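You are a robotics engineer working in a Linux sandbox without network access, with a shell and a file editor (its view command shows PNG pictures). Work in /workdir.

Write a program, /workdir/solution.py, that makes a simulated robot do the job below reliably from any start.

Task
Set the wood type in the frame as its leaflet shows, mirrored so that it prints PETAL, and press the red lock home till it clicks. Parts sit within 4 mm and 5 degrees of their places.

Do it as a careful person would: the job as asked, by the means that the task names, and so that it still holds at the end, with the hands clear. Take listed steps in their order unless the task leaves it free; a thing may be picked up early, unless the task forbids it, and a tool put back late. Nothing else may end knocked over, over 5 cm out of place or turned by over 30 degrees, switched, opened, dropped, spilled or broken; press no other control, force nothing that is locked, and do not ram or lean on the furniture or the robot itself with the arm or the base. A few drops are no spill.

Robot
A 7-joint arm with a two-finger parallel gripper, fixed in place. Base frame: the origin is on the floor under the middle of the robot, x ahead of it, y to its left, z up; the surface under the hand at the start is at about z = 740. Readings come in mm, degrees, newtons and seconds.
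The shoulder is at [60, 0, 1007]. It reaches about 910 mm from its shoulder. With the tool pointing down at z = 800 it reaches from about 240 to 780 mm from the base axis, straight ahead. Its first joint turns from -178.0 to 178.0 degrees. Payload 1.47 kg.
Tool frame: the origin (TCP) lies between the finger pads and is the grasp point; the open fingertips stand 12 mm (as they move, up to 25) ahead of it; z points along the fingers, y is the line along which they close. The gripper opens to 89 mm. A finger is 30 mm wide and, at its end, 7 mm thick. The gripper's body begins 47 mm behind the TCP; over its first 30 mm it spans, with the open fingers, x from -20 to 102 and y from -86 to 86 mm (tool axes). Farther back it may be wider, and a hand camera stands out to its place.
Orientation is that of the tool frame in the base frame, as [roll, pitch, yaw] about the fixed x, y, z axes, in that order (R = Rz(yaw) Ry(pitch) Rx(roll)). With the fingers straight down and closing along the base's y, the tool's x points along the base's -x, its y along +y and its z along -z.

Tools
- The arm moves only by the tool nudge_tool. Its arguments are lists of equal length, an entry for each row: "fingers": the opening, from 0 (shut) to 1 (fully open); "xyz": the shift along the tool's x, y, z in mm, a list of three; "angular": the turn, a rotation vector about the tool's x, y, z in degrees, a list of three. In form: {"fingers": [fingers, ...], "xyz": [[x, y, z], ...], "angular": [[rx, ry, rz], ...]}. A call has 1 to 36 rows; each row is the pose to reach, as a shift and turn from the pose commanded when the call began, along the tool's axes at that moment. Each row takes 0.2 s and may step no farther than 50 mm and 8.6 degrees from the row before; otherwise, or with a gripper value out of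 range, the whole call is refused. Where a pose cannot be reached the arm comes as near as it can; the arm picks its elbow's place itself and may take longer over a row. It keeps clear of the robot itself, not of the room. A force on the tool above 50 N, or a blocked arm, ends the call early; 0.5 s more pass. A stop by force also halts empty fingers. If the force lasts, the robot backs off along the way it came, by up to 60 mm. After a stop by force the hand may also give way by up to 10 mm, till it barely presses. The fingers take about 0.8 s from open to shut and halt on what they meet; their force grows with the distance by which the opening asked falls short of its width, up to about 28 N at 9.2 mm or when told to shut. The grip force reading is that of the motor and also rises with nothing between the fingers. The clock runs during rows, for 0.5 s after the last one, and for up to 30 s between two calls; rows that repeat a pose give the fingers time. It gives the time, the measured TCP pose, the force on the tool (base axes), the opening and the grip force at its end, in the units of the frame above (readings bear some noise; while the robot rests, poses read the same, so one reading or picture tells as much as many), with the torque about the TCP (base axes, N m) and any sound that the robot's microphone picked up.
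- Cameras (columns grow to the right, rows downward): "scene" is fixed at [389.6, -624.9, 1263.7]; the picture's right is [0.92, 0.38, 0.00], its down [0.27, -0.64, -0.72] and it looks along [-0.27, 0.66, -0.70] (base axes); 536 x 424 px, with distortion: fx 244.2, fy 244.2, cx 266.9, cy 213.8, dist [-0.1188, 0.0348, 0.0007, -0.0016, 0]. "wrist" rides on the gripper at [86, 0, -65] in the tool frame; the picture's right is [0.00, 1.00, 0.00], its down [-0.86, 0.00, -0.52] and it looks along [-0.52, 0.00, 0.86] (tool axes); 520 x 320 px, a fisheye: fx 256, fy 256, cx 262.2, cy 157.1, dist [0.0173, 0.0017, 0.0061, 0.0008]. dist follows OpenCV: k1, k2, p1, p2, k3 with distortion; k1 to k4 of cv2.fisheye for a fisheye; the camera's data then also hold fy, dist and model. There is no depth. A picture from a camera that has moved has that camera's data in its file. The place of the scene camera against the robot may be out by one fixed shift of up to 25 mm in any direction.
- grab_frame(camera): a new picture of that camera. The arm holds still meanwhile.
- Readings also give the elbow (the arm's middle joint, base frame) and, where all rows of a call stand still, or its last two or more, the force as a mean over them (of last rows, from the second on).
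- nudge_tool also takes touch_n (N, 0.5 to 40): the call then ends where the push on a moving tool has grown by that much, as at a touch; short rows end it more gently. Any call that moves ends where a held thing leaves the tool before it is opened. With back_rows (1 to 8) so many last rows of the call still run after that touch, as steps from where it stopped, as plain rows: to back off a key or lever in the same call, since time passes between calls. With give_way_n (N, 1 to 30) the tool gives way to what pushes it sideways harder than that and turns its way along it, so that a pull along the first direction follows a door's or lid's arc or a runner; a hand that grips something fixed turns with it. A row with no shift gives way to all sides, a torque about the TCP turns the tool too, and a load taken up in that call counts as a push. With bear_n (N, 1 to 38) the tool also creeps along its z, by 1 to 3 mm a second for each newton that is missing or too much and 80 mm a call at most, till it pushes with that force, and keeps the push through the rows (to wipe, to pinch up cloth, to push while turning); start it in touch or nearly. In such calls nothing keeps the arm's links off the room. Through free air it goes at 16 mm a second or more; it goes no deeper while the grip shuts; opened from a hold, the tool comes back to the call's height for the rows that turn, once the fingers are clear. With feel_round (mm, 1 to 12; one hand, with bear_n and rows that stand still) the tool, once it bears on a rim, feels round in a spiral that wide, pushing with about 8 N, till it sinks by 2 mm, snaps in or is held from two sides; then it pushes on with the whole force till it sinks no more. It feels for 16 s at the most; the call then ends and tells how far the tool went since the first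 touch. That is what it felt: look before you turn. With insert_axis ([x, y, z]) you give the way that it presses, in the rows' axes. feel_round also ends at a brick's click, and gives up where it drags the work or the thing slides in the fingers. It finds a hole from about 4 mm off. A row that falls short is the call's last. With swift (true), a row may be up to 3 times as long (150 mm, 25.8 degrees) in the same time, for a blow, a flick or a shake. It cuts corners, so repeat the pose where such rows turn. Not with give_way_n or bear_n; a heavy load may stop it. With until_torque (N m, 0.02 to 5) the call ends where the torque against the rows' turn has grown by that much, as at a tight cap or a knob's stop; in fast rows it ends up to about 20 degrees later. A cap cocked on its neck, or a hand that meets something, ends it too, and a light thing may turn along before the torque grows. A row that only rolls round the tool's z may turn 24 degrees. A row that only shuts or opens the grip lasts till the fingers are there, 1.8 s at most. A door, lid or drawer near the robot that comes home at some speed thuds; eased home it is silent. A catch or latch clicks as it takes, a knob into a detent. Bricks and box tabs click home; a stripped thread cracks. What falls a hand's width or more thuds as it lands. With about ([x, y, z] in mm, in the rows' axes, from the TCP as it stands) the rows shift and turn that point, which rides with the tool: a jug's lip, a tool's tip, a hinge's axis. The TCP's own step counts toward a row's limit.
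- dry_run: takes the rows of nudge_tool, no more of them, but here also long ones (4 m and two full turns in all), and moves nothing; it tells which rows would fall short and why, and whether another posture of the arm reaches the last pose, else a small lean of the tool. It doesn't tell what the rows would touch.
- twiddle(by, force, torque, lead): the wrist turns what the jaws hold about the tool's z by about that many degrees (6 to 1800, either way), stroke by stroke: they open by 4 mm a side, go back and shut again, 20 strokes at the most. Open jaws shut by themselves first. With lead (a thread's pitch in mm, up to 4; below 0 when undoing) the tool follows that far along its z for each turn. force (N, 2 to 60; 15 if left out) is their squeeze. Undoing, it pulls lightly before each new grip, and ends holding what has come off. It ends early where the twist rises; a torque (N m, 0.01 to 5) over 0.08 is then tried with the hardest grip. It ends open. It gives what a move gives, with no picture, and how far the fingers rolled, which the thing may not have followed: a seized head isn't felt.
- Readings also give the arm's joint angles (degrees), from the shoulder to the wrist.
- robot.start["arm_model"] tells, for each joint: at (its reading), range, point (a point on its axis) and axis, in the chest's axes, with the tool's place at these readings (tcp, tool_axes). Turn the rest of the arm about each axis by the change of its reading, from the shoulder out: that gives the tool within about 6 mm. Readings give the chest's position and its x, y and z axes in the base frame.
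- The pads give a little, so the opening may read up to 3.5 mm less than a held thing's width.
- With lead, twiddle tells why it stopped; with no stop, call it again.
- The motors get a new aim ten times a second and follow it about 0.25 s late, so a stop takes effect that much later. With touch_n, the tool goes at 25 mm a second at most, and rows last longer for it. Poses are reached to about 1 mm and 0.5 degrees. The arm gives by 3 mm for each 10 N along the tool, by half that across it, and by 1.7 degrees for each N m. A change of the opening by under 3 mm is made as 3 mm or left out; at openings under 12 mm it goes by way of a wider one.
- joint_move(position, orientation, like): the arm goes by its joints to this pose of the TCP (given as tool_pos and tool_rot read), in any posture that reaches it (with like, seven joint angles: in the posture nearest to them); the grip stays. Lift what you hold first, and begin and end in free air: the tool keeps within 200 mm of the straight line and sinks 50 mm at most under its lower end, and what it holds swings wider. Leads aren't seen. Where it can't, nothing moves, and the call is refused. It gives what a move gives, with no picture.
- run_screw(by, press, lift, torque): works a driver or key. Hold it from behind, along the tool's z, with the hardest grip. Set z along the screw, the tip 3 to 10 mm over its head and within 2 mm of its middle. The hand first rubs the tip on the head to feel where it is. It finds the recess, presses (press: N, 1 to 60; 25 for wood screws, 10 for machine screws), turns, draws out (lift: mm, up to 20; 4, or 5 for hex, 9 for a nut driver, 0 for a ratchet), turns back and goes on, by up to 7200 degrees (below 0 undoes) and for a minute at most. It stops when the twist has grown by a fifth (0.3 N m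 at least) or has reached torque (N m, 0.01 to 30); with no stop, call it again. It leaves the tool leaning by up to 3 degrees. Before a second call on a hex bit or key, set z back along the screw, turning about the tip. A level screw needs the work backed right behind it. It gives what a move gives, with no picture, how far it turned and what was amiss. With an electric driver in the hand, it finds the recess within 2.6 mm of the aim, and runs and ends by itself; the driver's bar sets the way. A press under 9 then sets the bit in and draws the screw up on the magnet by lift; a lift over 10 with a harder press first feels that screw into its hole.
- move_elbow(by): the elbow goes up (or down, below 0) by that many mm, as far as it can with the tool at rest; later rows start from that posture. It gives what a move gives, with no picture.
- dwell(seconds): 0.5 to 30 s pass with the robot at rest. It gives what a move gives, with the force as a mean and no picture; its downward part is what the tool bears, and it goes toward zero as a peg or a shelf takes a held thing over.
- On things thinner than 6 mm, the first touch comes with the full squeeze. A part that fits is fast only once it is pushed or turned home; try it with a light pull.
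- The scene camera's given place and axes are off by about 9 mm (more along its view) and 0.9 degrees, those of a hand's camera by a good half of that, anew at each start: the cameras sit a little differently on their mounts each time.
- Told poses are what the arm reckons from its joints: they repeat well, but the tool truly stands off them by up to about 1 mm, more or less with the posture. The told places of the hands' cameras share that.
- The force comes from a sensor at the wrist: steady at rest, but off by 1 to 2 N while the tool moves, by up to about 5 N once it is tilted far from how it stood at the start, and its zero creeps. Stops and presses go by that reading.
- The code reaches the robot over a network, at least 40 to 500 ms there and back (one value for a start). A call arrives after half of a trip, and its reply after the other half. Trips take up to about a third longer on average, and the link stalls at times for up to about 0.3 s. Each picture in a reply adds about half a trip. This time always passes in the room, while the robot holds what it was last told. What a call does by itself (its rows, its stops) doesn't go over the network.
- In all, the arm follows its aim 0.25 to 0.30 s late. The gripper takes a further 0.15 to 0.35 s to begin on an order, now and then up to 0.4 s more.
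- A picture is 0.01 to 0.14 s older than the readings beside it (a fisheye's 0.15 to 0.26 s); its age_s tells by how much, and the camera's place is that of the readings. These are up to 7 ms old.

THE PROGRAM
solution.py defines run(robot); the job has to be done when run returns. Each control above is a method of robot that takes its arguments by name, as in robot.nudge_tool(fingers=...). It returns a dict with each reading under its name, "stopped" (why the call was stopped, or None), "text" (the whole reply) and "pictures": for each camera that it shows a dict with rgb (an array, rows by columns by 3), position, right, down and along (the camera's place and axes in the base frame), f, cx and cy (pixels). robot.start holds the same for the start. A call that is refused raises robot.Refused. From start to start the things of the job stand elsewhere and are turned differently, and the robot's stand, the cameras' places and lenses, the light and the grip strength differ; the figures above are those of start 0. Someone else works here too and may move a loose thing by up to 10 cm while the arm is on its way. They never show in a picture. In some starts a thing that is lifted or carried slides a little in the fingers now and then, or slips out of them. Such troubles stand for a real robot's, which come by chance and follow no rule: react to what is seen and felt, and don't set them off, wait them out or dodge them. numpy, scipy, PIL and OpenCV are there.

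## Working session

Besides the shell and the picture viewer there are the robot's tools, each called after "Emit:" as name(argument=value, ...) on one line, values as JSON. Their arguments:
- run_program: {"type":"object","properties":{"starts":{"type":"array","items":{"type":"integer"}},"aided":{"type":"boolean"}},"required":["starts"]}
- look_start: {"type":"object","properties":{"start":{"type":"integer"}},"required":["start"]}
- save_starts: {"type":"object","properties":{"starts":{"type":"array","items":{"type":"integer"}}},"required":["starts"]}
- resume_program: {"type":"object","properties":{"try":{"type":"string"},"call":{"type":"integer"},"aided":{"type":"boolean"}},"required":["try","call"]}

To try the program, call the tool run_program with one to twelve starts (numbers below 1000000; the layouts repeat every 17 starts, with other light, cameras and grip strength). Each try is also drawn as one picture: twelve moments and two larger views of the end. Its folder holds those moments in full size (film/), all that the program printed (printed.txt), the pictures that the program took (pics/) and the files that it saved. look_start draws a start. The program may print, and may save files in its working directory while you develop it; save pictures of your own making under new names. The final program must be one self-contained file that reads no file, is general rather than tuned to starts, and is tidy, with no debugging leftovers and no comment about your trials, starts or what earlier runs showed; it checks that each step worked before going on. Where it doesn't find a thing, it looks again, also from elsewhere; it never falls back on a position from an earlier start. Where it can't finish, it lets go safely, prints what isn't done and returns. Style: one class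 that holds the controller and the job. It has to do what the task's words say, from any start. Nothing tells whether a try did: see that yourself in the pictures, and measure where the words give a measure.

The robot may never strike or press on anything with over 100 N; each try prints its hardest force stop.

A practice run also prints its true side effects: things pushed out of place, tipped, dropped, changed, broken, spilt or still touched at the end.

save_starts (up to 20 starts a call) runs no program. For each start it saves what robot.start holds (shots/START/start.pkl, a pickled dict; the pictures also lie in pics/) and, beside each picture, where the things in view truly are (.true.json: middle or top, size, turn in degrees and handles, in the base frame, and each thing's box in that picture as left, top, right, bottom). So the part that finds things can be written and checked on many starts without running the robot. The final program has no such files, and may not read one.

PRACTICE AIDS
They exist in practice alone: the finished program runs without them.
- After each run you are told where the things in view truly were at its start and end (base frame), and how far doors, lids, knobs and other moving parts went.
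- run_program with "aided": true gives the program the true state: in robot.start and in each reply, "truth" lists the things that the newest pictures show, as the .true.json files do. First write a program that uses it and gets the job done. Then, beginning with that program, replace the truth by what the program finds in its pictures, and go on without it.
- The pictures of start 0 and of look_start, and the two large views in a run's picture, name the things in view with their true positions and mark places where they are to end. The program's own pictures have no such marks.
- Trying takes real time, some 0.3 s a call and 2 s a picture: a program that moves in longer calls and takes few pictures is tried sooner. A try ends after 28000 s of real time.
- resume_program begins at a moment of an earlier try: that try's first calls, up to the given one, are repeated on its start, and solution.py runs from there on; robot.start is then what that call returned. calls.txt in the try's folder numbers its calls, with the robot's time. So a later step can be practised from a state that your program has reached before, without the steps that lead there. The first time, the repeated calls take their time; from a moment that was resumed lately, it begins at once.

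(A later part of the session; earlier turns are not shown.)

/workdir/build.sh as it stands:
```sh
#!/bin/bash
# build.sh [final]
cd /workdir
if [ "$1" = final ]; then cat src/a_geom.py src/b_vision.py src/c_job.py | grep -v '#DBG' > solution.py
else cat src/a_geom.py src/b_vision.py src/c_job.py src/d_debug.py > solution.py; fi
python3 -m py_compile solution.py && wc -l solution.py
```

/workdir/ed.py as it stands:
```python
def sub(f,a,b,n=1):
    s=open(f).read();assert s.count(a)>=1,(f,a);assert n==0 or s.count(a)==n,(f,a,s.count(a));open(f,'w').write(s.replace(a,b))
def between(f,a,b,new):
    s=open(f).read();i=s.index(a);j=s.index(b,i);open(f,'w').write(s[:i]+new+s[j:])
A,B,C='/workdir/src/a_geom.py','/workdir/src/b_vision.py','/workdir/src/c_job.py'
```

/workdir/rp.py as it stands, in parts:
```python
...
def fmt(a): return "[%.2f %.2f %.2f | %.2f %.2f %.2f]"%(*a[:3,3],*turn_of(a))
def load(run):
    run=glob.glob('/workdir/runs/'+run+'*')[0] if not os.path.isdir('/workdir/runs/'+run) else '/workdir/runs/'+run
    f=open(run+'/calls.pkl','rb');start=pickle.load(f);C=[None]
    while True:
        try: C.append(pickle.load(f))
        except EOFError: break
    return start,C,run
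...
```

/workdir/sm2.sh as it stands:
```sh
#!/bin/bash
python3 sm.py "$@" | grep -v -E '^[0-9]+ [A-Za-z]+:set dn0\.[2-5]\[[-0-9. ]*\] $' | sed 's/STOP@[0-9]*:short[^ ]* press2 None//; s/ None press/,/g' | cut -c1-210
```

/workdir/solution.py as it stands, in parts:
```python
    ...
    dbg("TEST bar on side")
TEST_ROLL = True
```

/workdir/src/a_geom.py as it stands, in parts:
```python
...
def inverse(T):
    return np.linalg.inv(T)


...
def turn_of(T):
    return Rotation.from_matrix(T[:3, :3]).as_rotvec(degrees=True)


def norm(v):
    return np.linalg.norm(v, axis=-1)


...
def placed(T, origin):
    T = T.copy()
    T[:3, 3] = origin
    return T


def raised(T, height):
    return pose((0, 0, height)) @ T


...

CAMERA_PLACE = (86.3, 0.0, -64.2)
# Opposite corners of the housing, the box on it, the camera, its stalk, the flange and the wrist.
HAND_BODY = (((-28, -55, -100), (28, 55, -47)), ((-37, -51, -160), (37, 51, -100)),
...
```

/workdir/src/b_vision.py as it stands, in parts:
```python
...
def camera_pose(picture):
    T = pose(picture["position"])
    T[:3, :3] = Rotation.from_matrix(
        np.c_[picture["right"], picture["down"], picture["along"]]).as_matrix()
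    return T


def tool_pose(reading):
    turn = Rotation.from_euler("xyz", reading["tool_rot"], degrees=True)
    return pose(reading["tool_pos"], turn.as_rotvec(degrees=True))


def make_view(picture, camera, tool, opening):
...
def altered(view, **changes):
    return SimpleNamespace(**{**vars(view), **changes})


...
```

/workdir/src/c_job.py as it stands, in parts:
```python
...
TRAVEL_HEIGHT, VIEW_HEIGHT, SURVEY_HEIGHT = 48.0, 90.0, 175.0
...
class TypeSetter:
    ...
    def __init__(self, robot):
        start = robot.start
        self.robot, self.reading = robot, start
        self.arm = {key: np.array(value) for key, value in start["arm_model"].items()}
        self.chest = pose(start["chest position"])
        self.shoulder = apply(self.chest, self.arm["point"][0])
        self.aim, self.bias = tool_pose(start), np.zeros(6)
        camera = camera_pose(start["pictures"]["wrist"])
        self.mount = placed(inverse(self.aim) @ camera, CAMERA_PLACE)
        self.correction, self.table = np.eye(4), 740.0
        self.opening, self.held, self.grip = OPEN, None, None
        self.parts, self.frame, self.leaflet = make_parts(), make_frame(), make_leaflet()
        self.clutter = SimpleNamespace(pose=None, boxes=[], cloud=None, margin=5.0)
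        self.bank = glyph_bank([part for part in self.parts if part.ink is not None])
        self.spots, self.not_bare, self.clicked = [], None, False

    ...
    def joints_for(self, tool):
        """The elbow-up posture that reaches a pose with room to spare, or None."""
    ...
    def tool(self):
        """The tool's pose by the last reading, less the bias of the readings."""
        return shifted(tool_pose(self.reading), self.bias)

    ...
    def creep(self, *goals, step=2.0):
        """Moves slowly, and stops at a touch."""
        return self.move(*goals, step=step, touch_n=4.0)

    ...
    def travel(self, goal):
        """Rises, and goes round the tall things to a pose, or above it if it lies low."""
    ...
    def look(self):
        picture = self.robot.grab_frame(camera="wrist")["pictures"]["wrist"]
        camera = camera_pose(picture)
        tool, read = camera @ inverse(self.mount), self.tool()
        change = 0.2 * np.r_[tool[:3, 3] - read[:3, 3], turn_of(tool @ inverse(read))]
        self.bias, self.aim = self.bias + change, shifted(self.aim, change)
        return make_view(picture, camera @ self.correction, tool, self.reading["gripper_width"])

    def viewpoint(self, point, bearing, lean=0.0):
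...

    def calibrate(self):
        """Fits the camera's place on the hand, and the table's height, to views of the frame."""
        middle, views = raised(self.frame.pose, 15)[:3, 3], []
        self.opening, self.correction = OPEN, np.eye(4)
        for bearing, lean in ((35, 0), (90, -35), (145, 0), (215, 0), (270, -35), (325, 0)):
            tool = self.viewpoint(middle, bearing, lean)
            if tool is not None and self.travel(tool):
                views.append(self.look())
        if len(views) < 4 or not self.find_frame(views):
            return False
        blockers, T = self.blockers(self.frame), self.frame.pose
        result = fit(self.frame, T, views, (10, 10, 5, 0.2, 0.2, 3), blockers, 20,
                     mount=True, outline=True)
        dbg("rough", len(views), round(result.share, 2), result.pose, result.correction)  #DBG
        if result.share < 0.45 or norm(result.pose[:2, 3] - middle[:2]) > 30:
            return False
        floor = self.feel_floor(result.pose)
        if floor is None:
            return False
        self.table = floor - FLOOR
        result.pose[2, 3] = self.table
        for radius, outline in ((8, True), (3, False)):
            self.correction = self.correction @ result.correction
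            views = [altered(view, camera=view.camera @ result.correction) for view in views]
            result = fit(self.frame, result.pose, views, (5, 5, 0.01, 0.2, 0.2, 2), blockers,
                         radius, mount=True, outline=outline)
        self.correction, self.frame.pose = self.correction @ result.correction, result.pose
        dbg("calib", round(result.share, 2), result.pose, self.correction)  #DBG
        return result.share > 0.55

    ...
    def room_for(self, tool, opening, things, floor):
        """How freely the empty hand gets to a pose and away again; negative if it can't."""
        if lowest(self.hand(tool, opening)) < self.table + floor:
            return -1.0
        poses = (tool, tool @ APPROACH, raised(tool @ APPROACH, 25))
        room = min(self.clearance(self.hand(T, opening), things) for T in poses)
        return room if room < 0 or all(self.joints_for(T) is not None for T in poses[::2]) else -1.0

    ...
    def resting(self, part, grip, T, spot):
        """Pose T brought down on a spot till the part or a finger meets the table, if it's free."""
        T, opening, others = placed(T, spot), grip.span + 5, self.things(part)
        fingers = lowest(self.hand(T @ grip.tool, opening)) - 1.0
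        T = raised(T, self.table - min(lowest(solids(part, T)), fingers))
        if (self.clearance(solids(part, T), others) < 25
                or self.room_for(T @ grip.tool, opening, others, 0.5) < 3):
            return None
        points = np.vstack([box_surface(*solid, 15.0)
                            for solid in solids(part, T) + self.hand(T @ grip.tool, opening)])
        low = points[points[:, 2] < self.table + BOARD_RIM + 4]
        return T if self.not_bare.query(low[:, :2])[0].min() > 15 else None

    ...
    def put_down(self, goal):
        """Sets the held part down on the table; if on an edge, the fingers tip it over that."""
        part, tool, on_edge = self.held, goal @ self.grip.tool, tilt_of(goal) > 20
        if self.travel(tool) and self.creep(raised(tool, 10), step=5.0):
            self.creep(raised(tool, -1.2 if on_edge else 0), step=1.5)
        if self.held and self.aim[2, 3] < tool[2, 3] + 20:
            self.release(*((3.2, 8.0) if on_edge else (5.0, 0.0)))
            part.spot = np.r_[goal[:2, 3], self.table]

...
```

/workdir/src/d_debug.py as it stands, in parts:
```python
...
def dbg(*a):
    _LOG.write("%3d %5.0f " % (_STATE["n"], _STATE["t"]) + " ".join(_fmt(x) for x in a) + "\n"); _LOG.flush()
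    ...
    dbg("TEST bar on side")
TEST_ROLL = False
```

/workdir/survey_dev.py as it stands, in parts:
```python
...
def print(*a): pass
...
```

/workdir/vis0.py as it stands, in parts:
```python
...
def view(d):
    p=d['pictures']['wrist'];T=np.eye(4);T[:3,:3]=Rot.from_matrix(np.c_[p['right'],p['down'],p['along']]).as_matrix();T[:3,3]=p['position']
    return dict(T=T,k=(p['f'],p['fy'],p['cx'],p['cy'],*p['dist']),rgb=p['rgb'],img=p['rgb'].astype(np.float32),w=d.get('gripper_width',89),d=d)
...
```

```bash
cd /workdir && awk '($1>=25 && $1<=46) || ($1>=105 && $1<=296)' runs/018_start56/log.txt | grep -v -E 'elbow|seen (fern|L|T|E|P|tulip|lock)|seen bar 2|track|  end' | cut -c1-125 | sed 's/stopped in row//; s/the force on the tool chan.\?//'; echo; awk '$1>=105 && $1<=127' runs/018_start64/log.txt | cut -c1-220
```

```text
 26    45 leaflet 0.8 [712.0 20.0 742.0 | -0.0 -0.0 -92.0]
 26    45 frame 0.66 [558.0 -28.0 755.0 | 0.0 0.0 130.0]
 37    73   stop short 4.2 0.1 [0.1, 0.0, 0.1] 88.7
 41    79 frame 0.62 [566.0 -40.0 755.0 | 0.0 0.0 130.0]
 41    79 rough 6 0.74 [558.4 -32.2 737.9 | 0.1 0.3 128.6] [0.4 1.0 -18.0 | 0.0 -0.1 -0.3]
 44    90   stop  12: 2.8 0.1 [0.0, 0.3, 0.4] 0.0
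 45    91 floor 745.5650680527002 [-1.7, 0.2, 3.9]
 46    92 calib 0.79 [558.4 -31.9 735.6 | -0.0 0.1 126.9] [3.3 0.9 -14.6 | 0.3 -1.0 1.2]
 46    92 leaflet 0.82 [716.0 16.0 737.6 | -0.0 -0.0 -92.0]
 46    92 not seen bar 11 False
 46    92 not seen A 11 False
109   268 seen bar 4 0.99 810 [423.3 -86.7 742.6 | 72.5 62.2 63.2] up 1+1 tilt 0.9
109   268 TEST bar on side
117   291 seen bar 4 0.97 796 [423.2 -86.6 742.8 | 72.7 62.4 63.0] up 1+1 tilt 0.6
117   291 PLAN bar put [415.  -85.  746.3] w 16.0 open 30.0 lean 0 q [-13.4   5.8   0.  149.1  -0.   25.1  85.4] [-32.6  13. 
121   306   refine [-0.2 0.4 0.2 | -0.0 -0.0 -0.0]
123   312   grip bar 16.0 16.0 26.0 [0.5, 0.0, 0.5]
127   324   stop  9:  2.6 0.2 [-0.4, -0.1, 0.7] 16.0
139   355 seen bar 4 0.95 783 [417.9 -78.1 742.7 | 20.1 114.8 117.9] up 1+1 tilt 1.5
139   355 PLAN bar put [415.  -85.  746.3] w 16.0 open 30.0 lean 0 q [-12.3   4.8   0.  150.5  -0.   24.6   7.6] [-32.6  12.4
142   367   refine [-0.5 0.2 0.0 | -0.0 -0.1 0.4]
144   373   grip bar 16.0 16.0 24.6 [-0.2, 0.1, 0.5]
148   383   stop  9:  0.7 0.5 [-0.2, -0.3, 1.1] 16.0
160   414 seen bar 4 0.93 772 [415.9 -80.2 742.5 | 22.3 113.5 116.4] up 1+1 tilt 1.5
160   414 PLAN bar put [415.  -85.  746.3] w 16.0 open 30.0 lean 0 q [-12.7   4.6   0.  150.9  -0.   24.5   9.6] [-32.5  11.8
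163   427   refine [-0.6 0.2 0.1 | -0.0 -0.1 0.4]
165   432   grip bar 16.0 16.0 24.0 [0.0, 0.0, 1.2]
181   474 seen bar 4 0.92 760 [415.6 -80.4 742.5 | 24.3 112.4 115.0] up 1+1 tilt 1.3
181   474 PLAN bar put [415.  -85.  742.8] w 16.0 open 30.0 lean 15 q [-14.   12.9   0.  137.3   3.8  44.7   7.3] [-14.7  12.
187   492   refine [0.8 0.1 0.1 | -0.0 0.0 0.3]
188   496   stop  12: 0.7 0.2 [-0.4, 0.1, 1.3] 31.2
198   524 seen bar 4 0.93 759 [415.5 -80.3 742.6 | 24.2 112.3 115.1] up 1+1 tilt 1.4
198   524 PLAN bar put [415.  -85.  742.8] w 16.0 open 30.0 lean 15 q [-14.   12.8   0.  137.3   3.8  44.7   7.3] [-14.7  12.
201   537   refine [0.7 0.0 0.1 | -0.1 0.0 0.3]
203   542   grip bar 16.0 16.0 22.6 [0.0, -0.3, 1.0]
218   582 seen bar 4 0.91 743 [415.9 -85.3 742.5 | 26.0 111.2 113.9] up 1+1 tilt 1.4
218   582 PLAN bar put [415.  -85.  746.3] w 16.0 open 30.0 lean 0 q [-13.5   4.8   0.  150.6  -0.   24.6  12.8] [-32.3  10.8
221   594   refine [-0.6 0.2 0.0 | 0.0 -0.0 0.5]
223   600   grip bar 16.0 16.0 25.9 [0.0, 0.2, 1.0]
234   626 PLAN bar set w 14.0 open 28.0 lean 0 q [ -14.2    0.7    0.   155.4   -0.    24.  -166.8] 
237   634   refine [-0.1 0.4 -0.0 | -0.0 0.4 -0.1]
239   639   grip bar 14.0 14.1 21.7 [0.0, 0.1, 0.7]
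242   644   held 0.8 106 [0.6 0.5 1.5 | -0.0 -0.9 -1.1]
244   648   held 0.79 101 [0.5 0.1 0.1 | -0.1 0.1 -0.0]
245   652   stop  10: 5.1 0.3 [-2.1, 2.0, 1.8] 14.1
245   652   down 5.4 [ 0.8 -5.1  5.4] [-2.1, 2.0, 1.8]
247   653   held 0.74 96 [0.4 -0.2 0.1 | 0.1 0.0 0.1]
249   657   held 0.81 103 [0.4 0.2 -0.0 | 0.1 0.2 -0.1]
250   661   stop  12: 3.3 0.4 [-0.3, -0.1, 0.3] 14.1
250   661   down 3.6 [ 0.9 -5.   3.6] [-0.3, -0.1, 0.3]
252   663   held 0.77 99 [0.3 -0.1 0.0 | -0.1 0.1 -0.1]
254   667   held 0.85 109 [0.3 0.0 0.2 | -0.1 0.0 0.0]
255   670   stop  11: 4.8 0.4 [-1.8, 1.9, 2.3] 14.1
255   670   down 5.0 [ 0.1 -5.   5. ] [-1.8, 1.9, 2.3]
262   686   stop  7:  4.8 0.5 [0.1, 0.2, 0.9] 14.1
268   698 PLAN bar set w 14.0 open 28.0 lean 0 q [-13.1   6.7   0.  147.5  -0.   25.8  -5. ] 
271   706   refine [0.3 -0.4 0.1 | 0.0 -0.3 0.0]
273   712   grip bar 14.0 14.1 21.4 [0.4, 0.1, 0.8]
276   717   held 0.84 111 [-0.6 -0.4 0.4 | 0.1 0.2 -1.1]
278   721   held 0.83 107 [-0.6 -0.0 0.3 | -0.0 0.1 -0.0]
279   725   stop  12: 4.2 0.3 [-0.1, 0.0, 0.9] 14.1
279   725   down 4.4 [-0.5 -5.   4.4] [-0.1, 0.0, 0.9]
281   726   held 0.84 109 [-0.6 0.0 0.3 | 0.0 0.0 0.0]
283   730   held 0.83 108 [-0.6 -0.0 0.2 | 0.2 -0.0 -0.0]
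284   734   stop  12: 3.3 0.4 [0.2, -0.2, 0.9] 14.1
284   734   down 3.6 [ 0.8 -5.5  3.6] [0.2, -0.2, 0.9]
286   736   held 0.82 106 [-0.4 0.1 0.1 | 0.1 -0.0 0.1]
288   740   held 0.85 109 [-0.9 0.1 1.0 | 0.0 -0.7 0.1]
289   744   down 0.6 [-0.8 -4.9  0.6] [1.8, -1.5, 3.1]
290   746   slid [-0.7 -0.3  0.6] [3.0, -0.8, 4.2]
296   758   offset bar [0.2 -1.4 -0.0 | -0.0 -0.0 -0.0]
296   758   barshare 0.89

108   259 seen bar 4 0.86 670 [460.8 18.3 746.5 | 54.2 86.8 88.7] up 1+1 tilt 1.3
108   259 PLAN bar put [455.   15.  750.5] w 16.0 open 30.0 lean 0 q [  2.6   9.1   0.  143.4  -0.   27.4  66.6] [  0.3   4.4   0.  153.1 127.6  18.9 -59.9]
112   273   refine [0.2 0.2 -0.1 | 0.0 -0.1 0.0]
114   278   grip bar 16.0 16.1 21.8 [0.1, 0.1, 0.0]
115   280   route room -inf
122   295 seen bar 2 0.99 407 [460.5 18.2 746.8 | 54.3 86.5 88.5] up 1+1 tilt 1.4
127   311 seen bar 4 0.87 686 [460.5 18.5 746.5 | 54.4 86.7 88.3] up 1+1 tilt 1.2
127   311 PLAN bar put [455.   15.  750.5] w 16.0 open 30.0 lean 0 q [  2.6   9.1   0.  143.5  -0.   27.4  67. ] [ -7.1   5.8   0.  152.3  95.2  28.5 -51.8]
```

```bash
cd /workdir && python3 - <<'E'
from rp import *
for name in('018_start56','018_start64'):
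    s,C,run=load(name)
    print(name,fmt(inverse(tool_pose(s))@camera_pose(s['pictures']['wrist'])))
    last=None
    for n in list(range(34,47)):
        k,kw,r=C[n]
        if k=='grab_frame':
            p=r['pictures']['wrist'];print('  ',n,'cam in tool',fmt(inverse(tool_pose(last))@camera_pose(p)),p.get('age_s'))
        else:
            last=r;print('  ',n,len(kw['xyz']),r['tool_pos'],r['tool_rot'],r['contact_force'],r['gripper_width'],r['grip_force'],[round(q) for q in r['joint angles']],(r['stopped'] or '')[:30]) if name.endswith('56') or n>41 else 0
E
grep -H " floor " runs/01*/log.txt | awk '{printf "%.1f ",$(NF-3)}'
```

```text
018_start56 [83.29 0.69 -60.25 | -24.38 -24.34 87.46]
749.9 750.1 750.0 750.2 750.0 750.2 750.3 750.4 749.5 749.9 749.6 750.3 750.0 750.7 750.7 749.9 749.9 750.0 749.9 750.6 750.3 749.8 750.1 745.6 749.8 749.6 750.1 Traceback (most recent call last):
  File "<stdin>", line 9, in <module>
  File "<string>", line 415, in tool_pose
TypeError: 'NoneType' object is not subscriptable
```

```bash
cd /workdir && python3 - <<'E'
from rp import *
for name in('018_start56',):
    s,C,run=load(name)
    last=C[33][2]
    for n in list(range(34,47)):
        k,kw,r=C[n]
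        if k=='grab_frame':
            p=r['pictures']['wrist'];print('  ',n,'cam in tool',fmt(inverse(tool_pose(last))@camera_pose(p)),p.get('age_s'))
        else:
            last=r;print('  ',n,len(kw['xyz']),r['tool_pos'],r['tool_rot'],r['contact_force'],r['gripper_width'],[round(q) for q in r['joint angles']],(r['stopped'] or '')[:30])
for run in sorted(glob.glob('runs/01[6-8]*')):
    f=open(run+'/calls.pkl','rb');s=pickle.load(f);last=s;D=[];Z=None
    for n in range(1,47):
        k,kw,r=pickle.load(f)
        if k=='grab_frame':
            T=tool_pose(last);D.append((T[:3,:3],np.array(r['pictures']['wrist']['position'])-T[:3,3]))
        else:
            last=r
            if r['gripper_width']<1 and r['contact_force'][2]>2.5: Z=r['tool_pos'][2]
    A=np.vstack([np.c_[R,np.eye(3)[:,:2]] for R,d in D]);b=np.concatenate([d for R,d in D]);x=np.linalg.lstsq(A,b,rcond=None)[0]
    print(run[9:],'mount',x[:3].round(1),'xy bias',x[3:].round(1),'res %.2f'%np.std(A@x-b),'raw touch z',Z,[l.split()[3][:5] for l in open(run+'/log.txt') if ' floor ' in l])
E
```

```text
   34 cam in tool [85.00 -0.27 -60.01 | -24.40 -24.45 87.54] 0.235
   35 15 [564.7, -36.0, 833.8] [-179.9, -34.9, 86.1] [0.1, 0.3, 0.0] 88.7 [-64, 35, 52, 115, 9, 50, -108] 
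   36 5 [564.2, -36.1, 878.9] [-179.9, -34.9, 86.1] [0.1, 0.5, -0.3] 88.7 [-67, 30, 56, 113, 12, 56, -107] Traceback (most recent call last):
  File "<stdin>", line 10, in <module>
KeyError: 'xyz'
```

```bash
cd /workdir && python3 - <<'E'
from rp import *
for name in('018_start56',):
    s,C,run=load(name)
    last=C[33][2]
    for n in list(range(37,47)):
        k,kw,r=C[n]
        if k=='grab_frame':
            p=r['pictures']['wrist'];print('  ',n,'cam in tool',fmt(inverse(tool_pose(last))@camera_pose(p)),p.get('age_s'))
        else:
            last=r;print('  ',n,kw.get('position',''),r['tool_pos'],r['tool_rot'],r['contact_force'],r['gripper_width'],(r['stopped'] or '')[:30])
for run in sorted(glob.glob('runs/01[6-8]*')):
    f=open(run+'/calls.pkl','rb');s=pickle.load(f);last=s;D=[];Z=None
    for n in range(1,47):
        k,kw,r=pickle.load(f)
        if k=='grab_frame':
            T=tool_pose(last);D.append((T[:3,:3],np.array(r['pictures']['wrist']['position'])-T[:3,3]))
        else:
            last=r
            if r['gripper_width']<1 and r['contact_force'][2]>2.5: Z=r['tool_pos'][2]
    A=np.vstack([np.c_[R,np.eye(3)] for R,d in D]);b=np.concatenate([d for R,d in D]);x=np.linalg.lstsq(A,b,rcond=None)[0]
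    print(run[9:],'mount',x[:3].round(1),'bias',x[3:].round(1),'res %.2f'%np.std(A@x-b),'raw touch z',Z,[l.split()[3][:5] for l in open(run+'/log.txt') if ' floor ' in l])
E
```

```text
   37 [564.6685993025503, -34.91953848442939, 874.9573337989175] [564.7, -34.5, 875.1] [179.9, -35.0, 86.2] [0.1, 0.0, 0.1] 88.7 
   38  [564.0, -36.9, 833.7] [180.0, -35.0, 86.2] [-0.2, 0.4, -0.3] 88.7 
   39 cam in tool [84.37 0.80 -59.95 | -24.42 -24.49 87.51] 0.222
   40  [564.6, -36.4, 834.1] [-180.0, -0.1, 141.1] [-0.3, 0.0, 0.1] 88.7 
   41 cam in tool [83.77 0.98 -59.85 | -24.45 -24.43 87.55] 0.225
   42  [558.3, -33.3, 816.0] [-180.0, -0.1, 116.5] [-0.3, 0.2, -0.2] 0.0 
   43  [557.2, -33.1, 782.3] [-180.0, -0.1, 116.5] [-0.3, 0.1, -0.4] 0.0 
   44  [557.4, -32.9, 774.1] [-180.0, -0.1, 116.5] [0.0, 0.3, 0.4] 0.0 stopped in row 12: the force o
   45  [557.5, -32.9, 774.0] [-180.0, 0.0, 116.5] [-1.7, 0.2, 3.9] 0.0 
   46  [557.9, -32.7, 806.5] [-180.0, 0.0, 116.0] [0.0, 0.0, -0.1] 0.0 
start44 mount [ 86.3  -0.  -64.3] bias [-0.7  0.3  0.1] res 0.14 raw touch z 773.8 ['749.6']
start45 mount [ 86.3   0.1 -64.5] bias [-0.6 -0.8 -0.4] res 0.17 raw touch z 774.7 ['750.2']
start46 mount [ 86.3   0.1 -64.6] bias [-1.1 -0.2 -0.5] res 0.15 raw touch z 774.3 ['749.9']
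start60 mount [ 86.4  -0.1 -64.9] bias [-0.   0.7 -0.6] res 0.18 raw touch z 774.9 ['750.6']
start36 mount [ 86.3  -0.  -64.5] bias [ 0.8 -0.1 -0.2] res 0.16 raw touch z 774.9 ['750.6']
start39 mount [ 86.3  -0.  -64.8] bias [ 1.  -0.4 -0.7] res 0.13 raw touch z 774.3 ['749.8']
start47 mount [ 86.4   0.  -64.3] bias [-1.  -0.1 -0.3] res 0.18 raw touch z 774.4 ['749.9']
start48 mount [ 86.3  -0.  -64.8] bias [ 0.6  0.7 -0.5] res 0.16 raw touch z 774.3 ['750.0']
start49 mount [ 86.3   0.  -65. ] bias [-0.9 -0.3 -0.7] res 0.20 raw touch z 774.2 ['749.8']
start50 mount [ 86.3   0.  -64.6] bias [-0.3 -0.9 -0.4] res 0.13 raw touch z 774.9 ['750.5']
start51 mount [ 86.4   0.1 -64.7] bias [ 0.9 -0.2 -0.5] res 0.20 raw touch z 774.6 ['750.2']
start52 mount [ 86.4  -0.  -64.8] bias [ 0.8 -0.  -0.5] res 0.16 raw touch z 774.1 ['749.8']
start59 mount [ 86.3   0.1 -64.7] bias [-0.2 -0.9 -0.5] res 0.17 raw touch z 774.5 ['750.1']
start56 mount [ 84.   -0.  -60.9] bias [ 0.8  0.6 -0.7] res 0.16 raw touch z 774.0 ['745.5']
start64 mount [ 86.4  -0.  -64.5] bias [ 0.9 -0.2 -0.3] res 0.16 raw touch z 774.1 ['749.7']
start67 mount [ 86.4  -0.  -64.8] bias [ 0.8  0.6 -0.5] res 0.17 raw touch z 773.9 ['749.5']
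start68 mount [ 86.3  -0.  -64.7] bias [-0.8  0.1 -0.5] res 0.17 raw touch z 774.3 ['750.0']
```

```bash
cd /workdir && python3 - <<'E'
from ed import *
sub(A,'''CAMERA_PLACE = (86.3, 0.0, -64.2)
''','')
sub(C,'''        camera = camera_pose(start["pictures"]["wrist"])
        self.mount = placed(inverse(self.aim) @ camera, CAMERA_PLACE)
''','''        self.mount = inverse(self.aim) @ camera_pose(start["pictures"]["wrist"])
''')
sub(C,'''        return make_view(picture, camera @ self.correction, tool, self.reading["gripper_width"])
''','''        view = make_view(picture, camera @ self.correction, tool, self.reading["gripper_width"])
        return altered(view, read=tool_pose(self.reading))
''')
sub(C,'''    def calibrate(self):
''','''    def fit_mount(self, views):
        """Tells the camera's given place on the hand from the bias of the tool's readings."""
        rows = [np.c_[view.read[:3, :3], np.eye(3)] for view in views] + [np.eye(6)[3:] / 5]
        gaps = [(view.camera - view.read)[:3, 3] for view in views] + [np.zeros(3)]
        solution = np.linalg.lstsq(np.vstack(rows), np.concatenate(gaps), rcond=None)[0]
        self.mount[:3, 3], self.bias[:3] = solution[:3], solution[3:]
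        self.aim = self.tool()
        dbg("mount", solution)  #DBG

    def calibrate(self):
''')
sub(C,'''        blockers, T = self.blockers(self.frame), self.frame.pose
''','''        self.fit_mount(views)
        blockers, T = self.blockers(self.frame), self.frame.pose
''')
sub(C,'''"""Fits the camera's place on the hand, and the table's height, to views of the frame."""''','''"""Fits the camera's true place on the hand, and the table's height, on the frame."""''')
sub(C,'''                or self.room_for(T @ grip.tool, opening, others, 0.5) < 3):
''','''                or self.room_for(T @ grip.tool, opening, others, 0.5) < 3
                or self.joints_for(raised(T @ grip.tool, TRAVEL_HEIGHT)) is None):
''')
sub(C,'''        if self.travel(tool) and self.creep(raised(tool, 10), step=5.0):
            self.creep(raised(tool, -1.2''','''        if not self.travel(tool):
            return
        if self.creep(raised(tool, 10), step=5.0):
            self.creep(raised(tool, -1.2''')
E
./build.sh; ls shots | tr '\n' ' '
```

```text
1766 solution.py
0 1 10 11 12 13 14 15 16 2 3 4 5 6 7 8 9 
```

Emit:
save_starts(starts=[200,201,202,203,204,205,206,207,208,209,210,211,212,213,214,215,216,217,218,219])

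```text
shots/200: start.pkl, pics/000_scene.true.json, pics/000_wrist.true.json
shots/201: start.pkl, pics/000_scene.true.json, pics/000_wrist.true.json
shots/202: start.pkl, pics/000_scene.true.json, pics/000_wrist.true.json
shots/203: start.pkl, pics/000_scene.true.json, pics/000_wrist.true.json
shots/204: start.pkl, pics/000_scene.true.json, pics/000_wrist.true.json
shots/205: start.pkl, pics/000_scene.true.json, pics/000_wrist.true.json
shots/206: start.pkl, pics/000_scene.true.json, pics/000_wrist.true.json
shots/207: start.pkl, pics/000_scene.true.json, pics/000_wrist.true.json
shots/208: start.pkl, pics/000_scene.true.json, pics/000_wrist.true.json
shots/209: start.pkl, pics/000_scene.true.json, pics/000_wrist.true.json
shots/210: start.pkl, pics/000_scene.true.json, pics/000_wrist.true.json
shots/211: start.pkl, pics/000_scene.true.json, pics/000_wrist.true.json
shots/212: start.pkl, pics/000_scene.true.json, pics/000_wrist.true.json
shots/213: start.pkl, pics/000_scene.true.json, pics/000_wrist.true.json
shots/214: start.pkl, pics/000_scene.true.json, pics/000_wrist.true.json
shots/215: start.pkl, pics/000_scene.true.json, pics/000_wrist.true.json
shots/216: start.pkl, pics/000_scene.true.json, pics/000_wrist.true.json
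shots/217: start.pkl, pics/000_scene.true.json, pics/000_wrist.true.json
shots/218: start.pkl, pics/000_scene.true.json, pics/000_wrist.true.json
shots/219: start.pkl, pics/000_scene.true.json, pics/000_wrist.true.json
```

```bash
cd /workdir && cat > t11.py <<'E'
from rp import *
S={}
for d in glob.glob('shots/*'): S[int(d[6:])]=pickle.load(open(d+'/start.pkl','rb'))
for run in glob.glob('runs/0*/calls.pkl'):
    try: S[int(run.split('start')[1].split('/')[0])]=pickle.load(open(run,'rb'))
    except Exception: pass
rows=[]
for n,s in sorted(S.items()):
    p=s['pictures']['wrist'];M=inverse(tool_pose(s))@camera_pose(p);im=np.asarray(p['rgb'],float)
    v=make_view(p,M,M,80)
    rows.append((n,*M[:3,3],*turn_of(M),p['f'],p['cx'],p['cy'],*im.shape[:2],im.mean(),v.grain,*(im.mean((0,1))/im.mean())[[0,2]],*s['chest position'],*s['tool_pos']))
R=np.array(rows);np.set_printoptions(precision=2,suppress=True,linewidth=200)
print(len(R));print('min',R.min(0));print('med',np.median(R,0));print('max',R.max(0))
for r in R:
    if norm(r[1:4]-(86.3,0,-64.6))>1.8: print(r[:14])
print('grain',[(int(r[0]),round(r[13],1)) for r in R[np.argsort(-R[:,13])[:6]]])
print('dark',[(int(r[0]),round(r[12])) for r in R[np.argsort(R[:,12])[:6]]],'bright',[(int(r[0]),round(r[12])) for r in R[np.argsort(-R[:,12])[:5]]])
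E
python3 t11.py
```

```text
73
min [   0.     83.29   -1.25  -64.6   -24.54  -24.54   87.45  256.    262.2   157.1   320.    520.     91.65    1.15    0.97    0.82   -0.2    -0.2  1006.8   237.5  -334.1   979.  ]
med [  42.     86.2    -0.25  -64.15  -24.41  -24.41   87.56  256.    262.2   157.1   320.    520.    123.27    1.73    1.05    0.92    0.      0.   1007.    424.1    35.9  1038.2 ]
max [ 219.     87.8     0.99  -60.25  -24.27  -24.26   87.73  256.    262.2   157.1   320.    520.    180.86    3.27    1.16    1.      0.2     0.2  1007.3   491.7   380.2  1090.2 ]
[  7.    85.6   -0.3  -61.6  -24.5  -24.38  87.51 256.   262.2  157.1  320.   520.   141.62   2.16]
[ 56.    83.29   0.69 -60.25 -24.38 -24.34  87.46 256.   262.2  157.1  320.   520.   118.76   1.53]
grain [(60, np.float64(3.3)), (41, np.float64(3.2)), (16, np.float64(3.1)), (51, np.float64(3.0)), (204, np.float64(3.0)), (213, np.float64(2.8))]
dark [(12, 92), (213, 92), (26, 97), (215, 98), (16, 99), (216, 100)] bright [(0, 181), (52, 178), (211, 169), (25, 163), (21, 157)]
```

```bash
cd /workdir && sed -i 's/^TEST_ROLL = False/TEST_ROLL = True/' src/d_debug.py && ./build.sh && sed -i 's/^TEST_ROLL = True/TEST_ROLL = False/' src/d_debug.py
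```

```text
1766 solution.py
```

Emit:
run_program(starts=[56,7,213,211])

```text
start 56: the program ran to its end; ended at 1662 s after 665 calls; force stops 0; side effects: none; picture: runs/020_start56/film.png
truly, at the start (base frame, mm): type frame middle [558.0, -33.0, 749.0], turned 128.0 degrees; fern ornament block middle [516.0, -270.0, 758.0], turned 84.0 degrees; letter l block middle [643.0, 143.0, 758.0], turned -23.0 degrees; letter a block middle [548.0, 279.0, 758.0], turned 167.0 degrees; letter t block middle [471.0, 401.0, 752.0], turned -19.0 degrees; letter e block middle [488.0, -214.0, 758.0], turned -19.0 degrees; letter p block middle [520.0, 225.0, 758.0], turned -90.0 degrees; tulip ornament block middle [605.0, 190.0, 758.0], turned -90.0 degrees; spacing bar middle [610.0, -295.0, 754.0], turned -90.0 degrees; red spring lock middle [505.0, -480.0, 749.0], turned -24.0 degrees; type block board middle [565.0, 225.0, 744.0], turned -90.0 degrees
truly, at the end (base frame, mm): type frame middle [558.0, -33.0, 749.0], turned 128.0 degrees; fern ornament block middle [612.0, -92.0, 762.0], turned 128.0 degrees; letter l block middle [597.0, -72.0, 762.0], turned 128.0 degrees; letter a block middle [584.0, -53.0, 762.0], turned 128.0 degrees; letter t block middle [567.0, -34.0, 762.0], turned 128.0 degrees; letter e block middle [554.0, -16.0, 762.0], turned 128.0 degrees; letter p block middle [541.0, 1.0, 762.0], turned 128.0 degrees; tulip ornament block middle [526.0, 19.0, 762.0], turned 128.0 degrees; spacing bar middle [544.0, -44.0, 758.0], turned -52.0 degrees; red spring lock middle [511.0, 39.0, 761.0], turned 128.0 degrees; type setting leaflet middle [812.0, 15.0, 873.0], turned -91.0 degrees; type block board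 middle [565.0, 225.0, 744.0], turned -90.0 degrees; type lock board middle [565.0, -295.0, 744.0], turned -90.0 degrees
The line is set and locked.

start 7: the program ran to its end; ended at 1068 s after 483 calls; force stops 0; side effects: none; picture: runs/020_start7/film.png
truly, at the start (base frame, mm): type frame middle [661.0, -82.0, 749.0], turned -85.0 degrees; fern ornament block middle [663.0, -329.0, 758.0], turned 30.0 degrees; letter l block middle [602.0, 214.0, 758.0], turned -10.0 degrees; letter a block middle [681.0, 220.0, 758.0], turned 175.0 degrees; letter t block middle [597.0, 321.0, 752.0], turned -140.0 degrees; letter e block middle [506.0, -155.0, 752.0], turned -114.0 degrees; letter p block middle [654.0, 157.0, 758.0], turned 60.0 degrees; tulip ornament block middle [711.0, 140.0, 758.0], turned -95.0 degrees; spacing bar middle [710.0, -345.0, 754.0], turned -90.0 degrees; red spring lock middle [540.0, -298.0, 749.0], turned 56.0 degrees; type block board middle [674.0, 178.0, 744.0], turned -95.0 degrees
truly, at the end (base frame, mm): type frame middle [661.0, -82.0, 749.0], turned -85.0 degrees; fern ornament block middle [648.0, -4.0, 762.0], turned -85.0 degrees; letter l block middle [650.0, -28.0, 762.0], turned -85.0 degrees; letter a block middle [652.0, -51.0, 762.0], turned -85.0 degrees; letter t block middle [654.0, -76.0, 762.0], turned -85.0 degrees; letter e block middle [656.0, -98.0, 762.0], turned -85.0 degrees; letter p block middle [658.0, -120.0, 762.0], turned -85.0 degrees; tulip ornament block middle [660.0, -143.0, 762.0], turned -85.0 degrees; spacing bar middle [679.0, -80.0, 758.0], turned -85.0 degrees; red spring lock middle [661.0, -167.0, 761.0], turned 94.0 degrees; type block board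 middle [674.0, 178.0, 744.0], turned -95.0 degrees; type lock board middle [665.0, -345.0, 744.0], turned -90.0 degrees; type setting leaflet middle [898.0, -98.0, 873.0], turned -90.0 degrees
The line is set and locked.

start 213: the program ran to its end; ended at 1274 s after 577 calls; force stops 0; side effects: none; picture: runs/020_start213/film.png
truly, at the start (base frame, mm): type frame middle [544.0, 14.0, 749.0], turned -75.0 degrees; fern ornament block middle [520.0, -245.0, 758.0], turned -90.0 degrees; letter l block middle [331.0, 216.0, 752.0], turned -7.0 degrees; letter a block middle [590.0, 357.0, 758.0], turned 83.0 degrees; letter t block middle [782.0, 257.0, 752.0], turned -147.0 degrees; letter e block middle [401.0, -70.0, 752.0], turned 152.0 degrees; letter p block middle [520.0, 275.0, 758.0], turned -90.0 degrees; tulip ornament block middle [571.0, 236.0, 758.0], turned 93.0 degrees; spacing bar middle [610.0, -245.0, 754.0], turned -90.0 degrees; red spring lock middle [611.0, -417.0, 749.0], turned 173.0 degrees; type lock board middle [565.0, -245.0, 744.0], turned -90.0 degrees; green t-shirt middle [576.0, -562.0, 772.0], its own corners (two of the hem, then the upper outer ends) [[580.0, -641.0, 741.0], [572.0, -569.0, 741.0], [674.0, -513.0, 741.0], [499.0, -617.0, 741.0]], the middle of its top edge [598.0, -478.0, 745.0], 20% lying open
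truly, at the end (base frame, mm): type frame middle [544.0, 14.0, 749.0], turned -75.0 degrees; fern ornament block middle [517.0, 89.0, 762.0], turned -75.0 degrees; letter l block middle [523.0, 65.0, 762.0], turned -75.0 degrees; letter a block middle [528.0, 43.0, 762.0], turned -75.0 degrees; letter t block middle [536.0, 18.0, 762.0], turned -75.0 degrees; letter e block middle [541.0, -3.0, 762.0], turned -75.0 degrees; letter p block middle [546.0, -24.0, 762.0], turned -75.0 degrees; tulip ornament block middle [553.0, -47.0, 762.0], turned -75.0 degrees; spacing bar middle [561.0, 18.0, 758.0], turned -75.0 degrees; red spring lock middle [559.0, -70.0, 761.0], turned -75.0 degrees; type setting leaflet middle [822.0, -18.0, 873.0], turned -81.0 degrees; type lock board middle [565.0, -245.0, 744.0], turned -90.0 degrees; type block board middle [565.0, 275.0, 744.0], turned -90.0 degrees
The line is set and locked.

start 211: the program ran to its end; ended at 1208 s after 459 calls; force stops 0; side effects: none; picture: runs/020_start211/film.png
truly, at the start (base frame, mm): type frame middle [661.0, -82.0, 749.0], turned -85.0 degrees; fern ornament block middle [663.0, -329.0, 758.0], turned 30.0 degrees; letter l block middle [602.0, 214.0, 758.0], turned -10.0 degrees; letter a block middle [681.0, 220.0, 758.0], turned 175.0 degrees; letter t block middle [597.0, 321.0, 752.0], turned -140.0 degrees; letter e block middle [506.0, -155.0, 752.0], turned -113.0 degrees; letter p block middle [654.0, 157.0, 758.0], turned 60.0 degrees; tulip ornament block middle [711.0, 140.0, 758.0], turned -95.0 degrees; spacing bar middle [710.0, -345.0, 754.0], turned -90.0 degrees; red spring lock middle [540.0, -298.0, 749.0], turned 56.0 degrees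; type block board middle [674.0, 179.0, 744.0], turned -95.0 degrees
truly, at the end (base frame, mm): type frame middle [661.0, -82.0, 749.0], turned -85.0 degrees; fern ornament block middle [648.0, -3.0, 762.0], turned -85.0 degrees; letter l block middle [651.0, -28.0, 762.0], turned -85.0 degrees; letter a block middle [652.0, -51.0, 762.0], turned -85.0 degrees; letter t block middle [654.0, -76.0, 762.0], turned -85.0 degrees; letter e block middle [656.0, -98.0, 762.0], turned -85.0 degrees; letter p block middle [657.0, -119.0, 762.0], turned -85.0 degrees; tulip ornament block middle [659.0, -143.0, 762.0], turned -85.0 degrees; spacing bar middle [679.0, -80.0, 758.0], turned -85.0 degrees; red spring lock middle [661.0, -167.0, 761.0], turned 95.0 degrees; type block board middle [674.0, 179.0, 744.0], turned -95.0 degrees; type lock board middle [665.0, -345.0, 744.0], turned -90.0 degrees; type setting leaflet middle [898.0, -98.0, 873.0], turned -90.0 degrees
The line is set and locked.
```

```bash
cd /workdir && ./sm2.sh 020 2>&1 | head -150; wc -l src/*.py; cat build.sh
```

```text
== 020_start211 The line is set and locked.
STOP@44:f/5.7 calib 0.84 unseen:bar@50 
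57 bar:put 
79 bar:put 
107 bar:put STOP@117:f/0.7 
129 bar:put 
151 bar:put 
172 bar:put 
188 bar:set refine@191[-1.6 0.3 0.0 | -0.0 -0.2 0.1] dn0.8[0.1 -4.9 0.8] 
276 T:set held@284 0.91[-0.0 -0.4 -2.6 | 0.1 -1.3 -0.1] dn0.4[4.5 0.3 0.4] 
382 lock:put 
402 lock:put lean25 
418 lock:set dn0.5[-0.3 0.2 0.5] lock(0.8,0.1,2.3) STOP@442:f/1.4 press14,22,30 snap  
END 459 calls 1208 s
== 020_start213 The line is set and locked.
STOP@44:f/6.0 calib 0.85 unseen:T@46 
73 bar:put 
91 bar:put 
125 bar:put STOP@134:f/2.4 
148 bar:put 
175 bar:put 
202 bar:put STOP@209:left/20.2 LOST@209 bar [421. 466. 830.1] ['stopped 
221 bar:put 
243 bar:put 
353 T:put lean42 
482 lock:put 
508 lock:put lean25 REFUSED@518 joint_move it found no way 
530 lock:set dn0.5[-0.2 0.1 0.5] STOP@561:f/1.9 press14,22 snap  
END 577 calls 1274 s
== 020_start56 The line is set and locked.
STOP@44:f/6.3 calib 0.92 
50 bar:put 
65 bar:put STOP@74:f/1.6 
93 bar:put STOP@103:f/1.0 
115 bar:put STOP@124:f/1.8 
136 bar:put 
157 bar:put lean15 
177 bar:put 
198 bar:put lean15 
221 bar:put 
259 fern:set dn0.4[4.3 0.2 0.4] STOP@271:f/0.6 
327 T:set STOP@334:left/177.3 LOST@334 T [573. 153.2 829.2] ['stopped REVIEW@338 not in slot T None unseen:T@342 unseen:T@347 unseen:T@380 unseen:T@388 unseen:T@400 unseen:T@428 REVIEW@447 not in slot T None 
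447 T:put 
467 T:put lean25 
526 P:set STOP@537:f/1.1 dn1.2[4.6 -0.4 1.2] 
586 lock:put 
609 lock:put lean25 STOP@618:f/0.5 
624 lock:set held@632 0.84[-0.8 0.1 -2.1 | 0.2 2.9 0.2] STOP@639:f/1.5 dn1.8[-0.6 0.1 1.8] STOP@649:f/2.3 press14,22,30,38 snap  
END 665 calls 1662 s
== 020_start7 The line is set and locked.
STOP@44:f/6.6 calib 0.89 unseen:lock@46 
79 bar:put lean6 
94 bar:put STOP@103:f/1.2 
122 bar:put 
144 bar:put 
166 bar:put 
226 L:set gone@229 L 
237 L:put 
403 lock:put 
423 lock:put lean25 
438 lock:set dn0.5[-0.2 0.2 0.5] lock(0.4,-0.1,1.8) press14,22,30 snap  
END 483 calls 1068 s
  403 src/a_geom.py
  349 src/b_vision.py
  956 src/c_job.py
   58 src/d_debug.py
 1766 total
#!/bin/bash
# build.sh [final]
cd /workdir
if [ "$1" = final ]; then cat src/a_geom.py src/b_vision.py src/c_job.py | grep -v '#DBG' > solution.py
else cat src/a_geom.py src/b_vision.py src/c_job.py src/d_debug.py > solution.py; fi
python3 -m py_compile solution.py && wc -l solution.py
```

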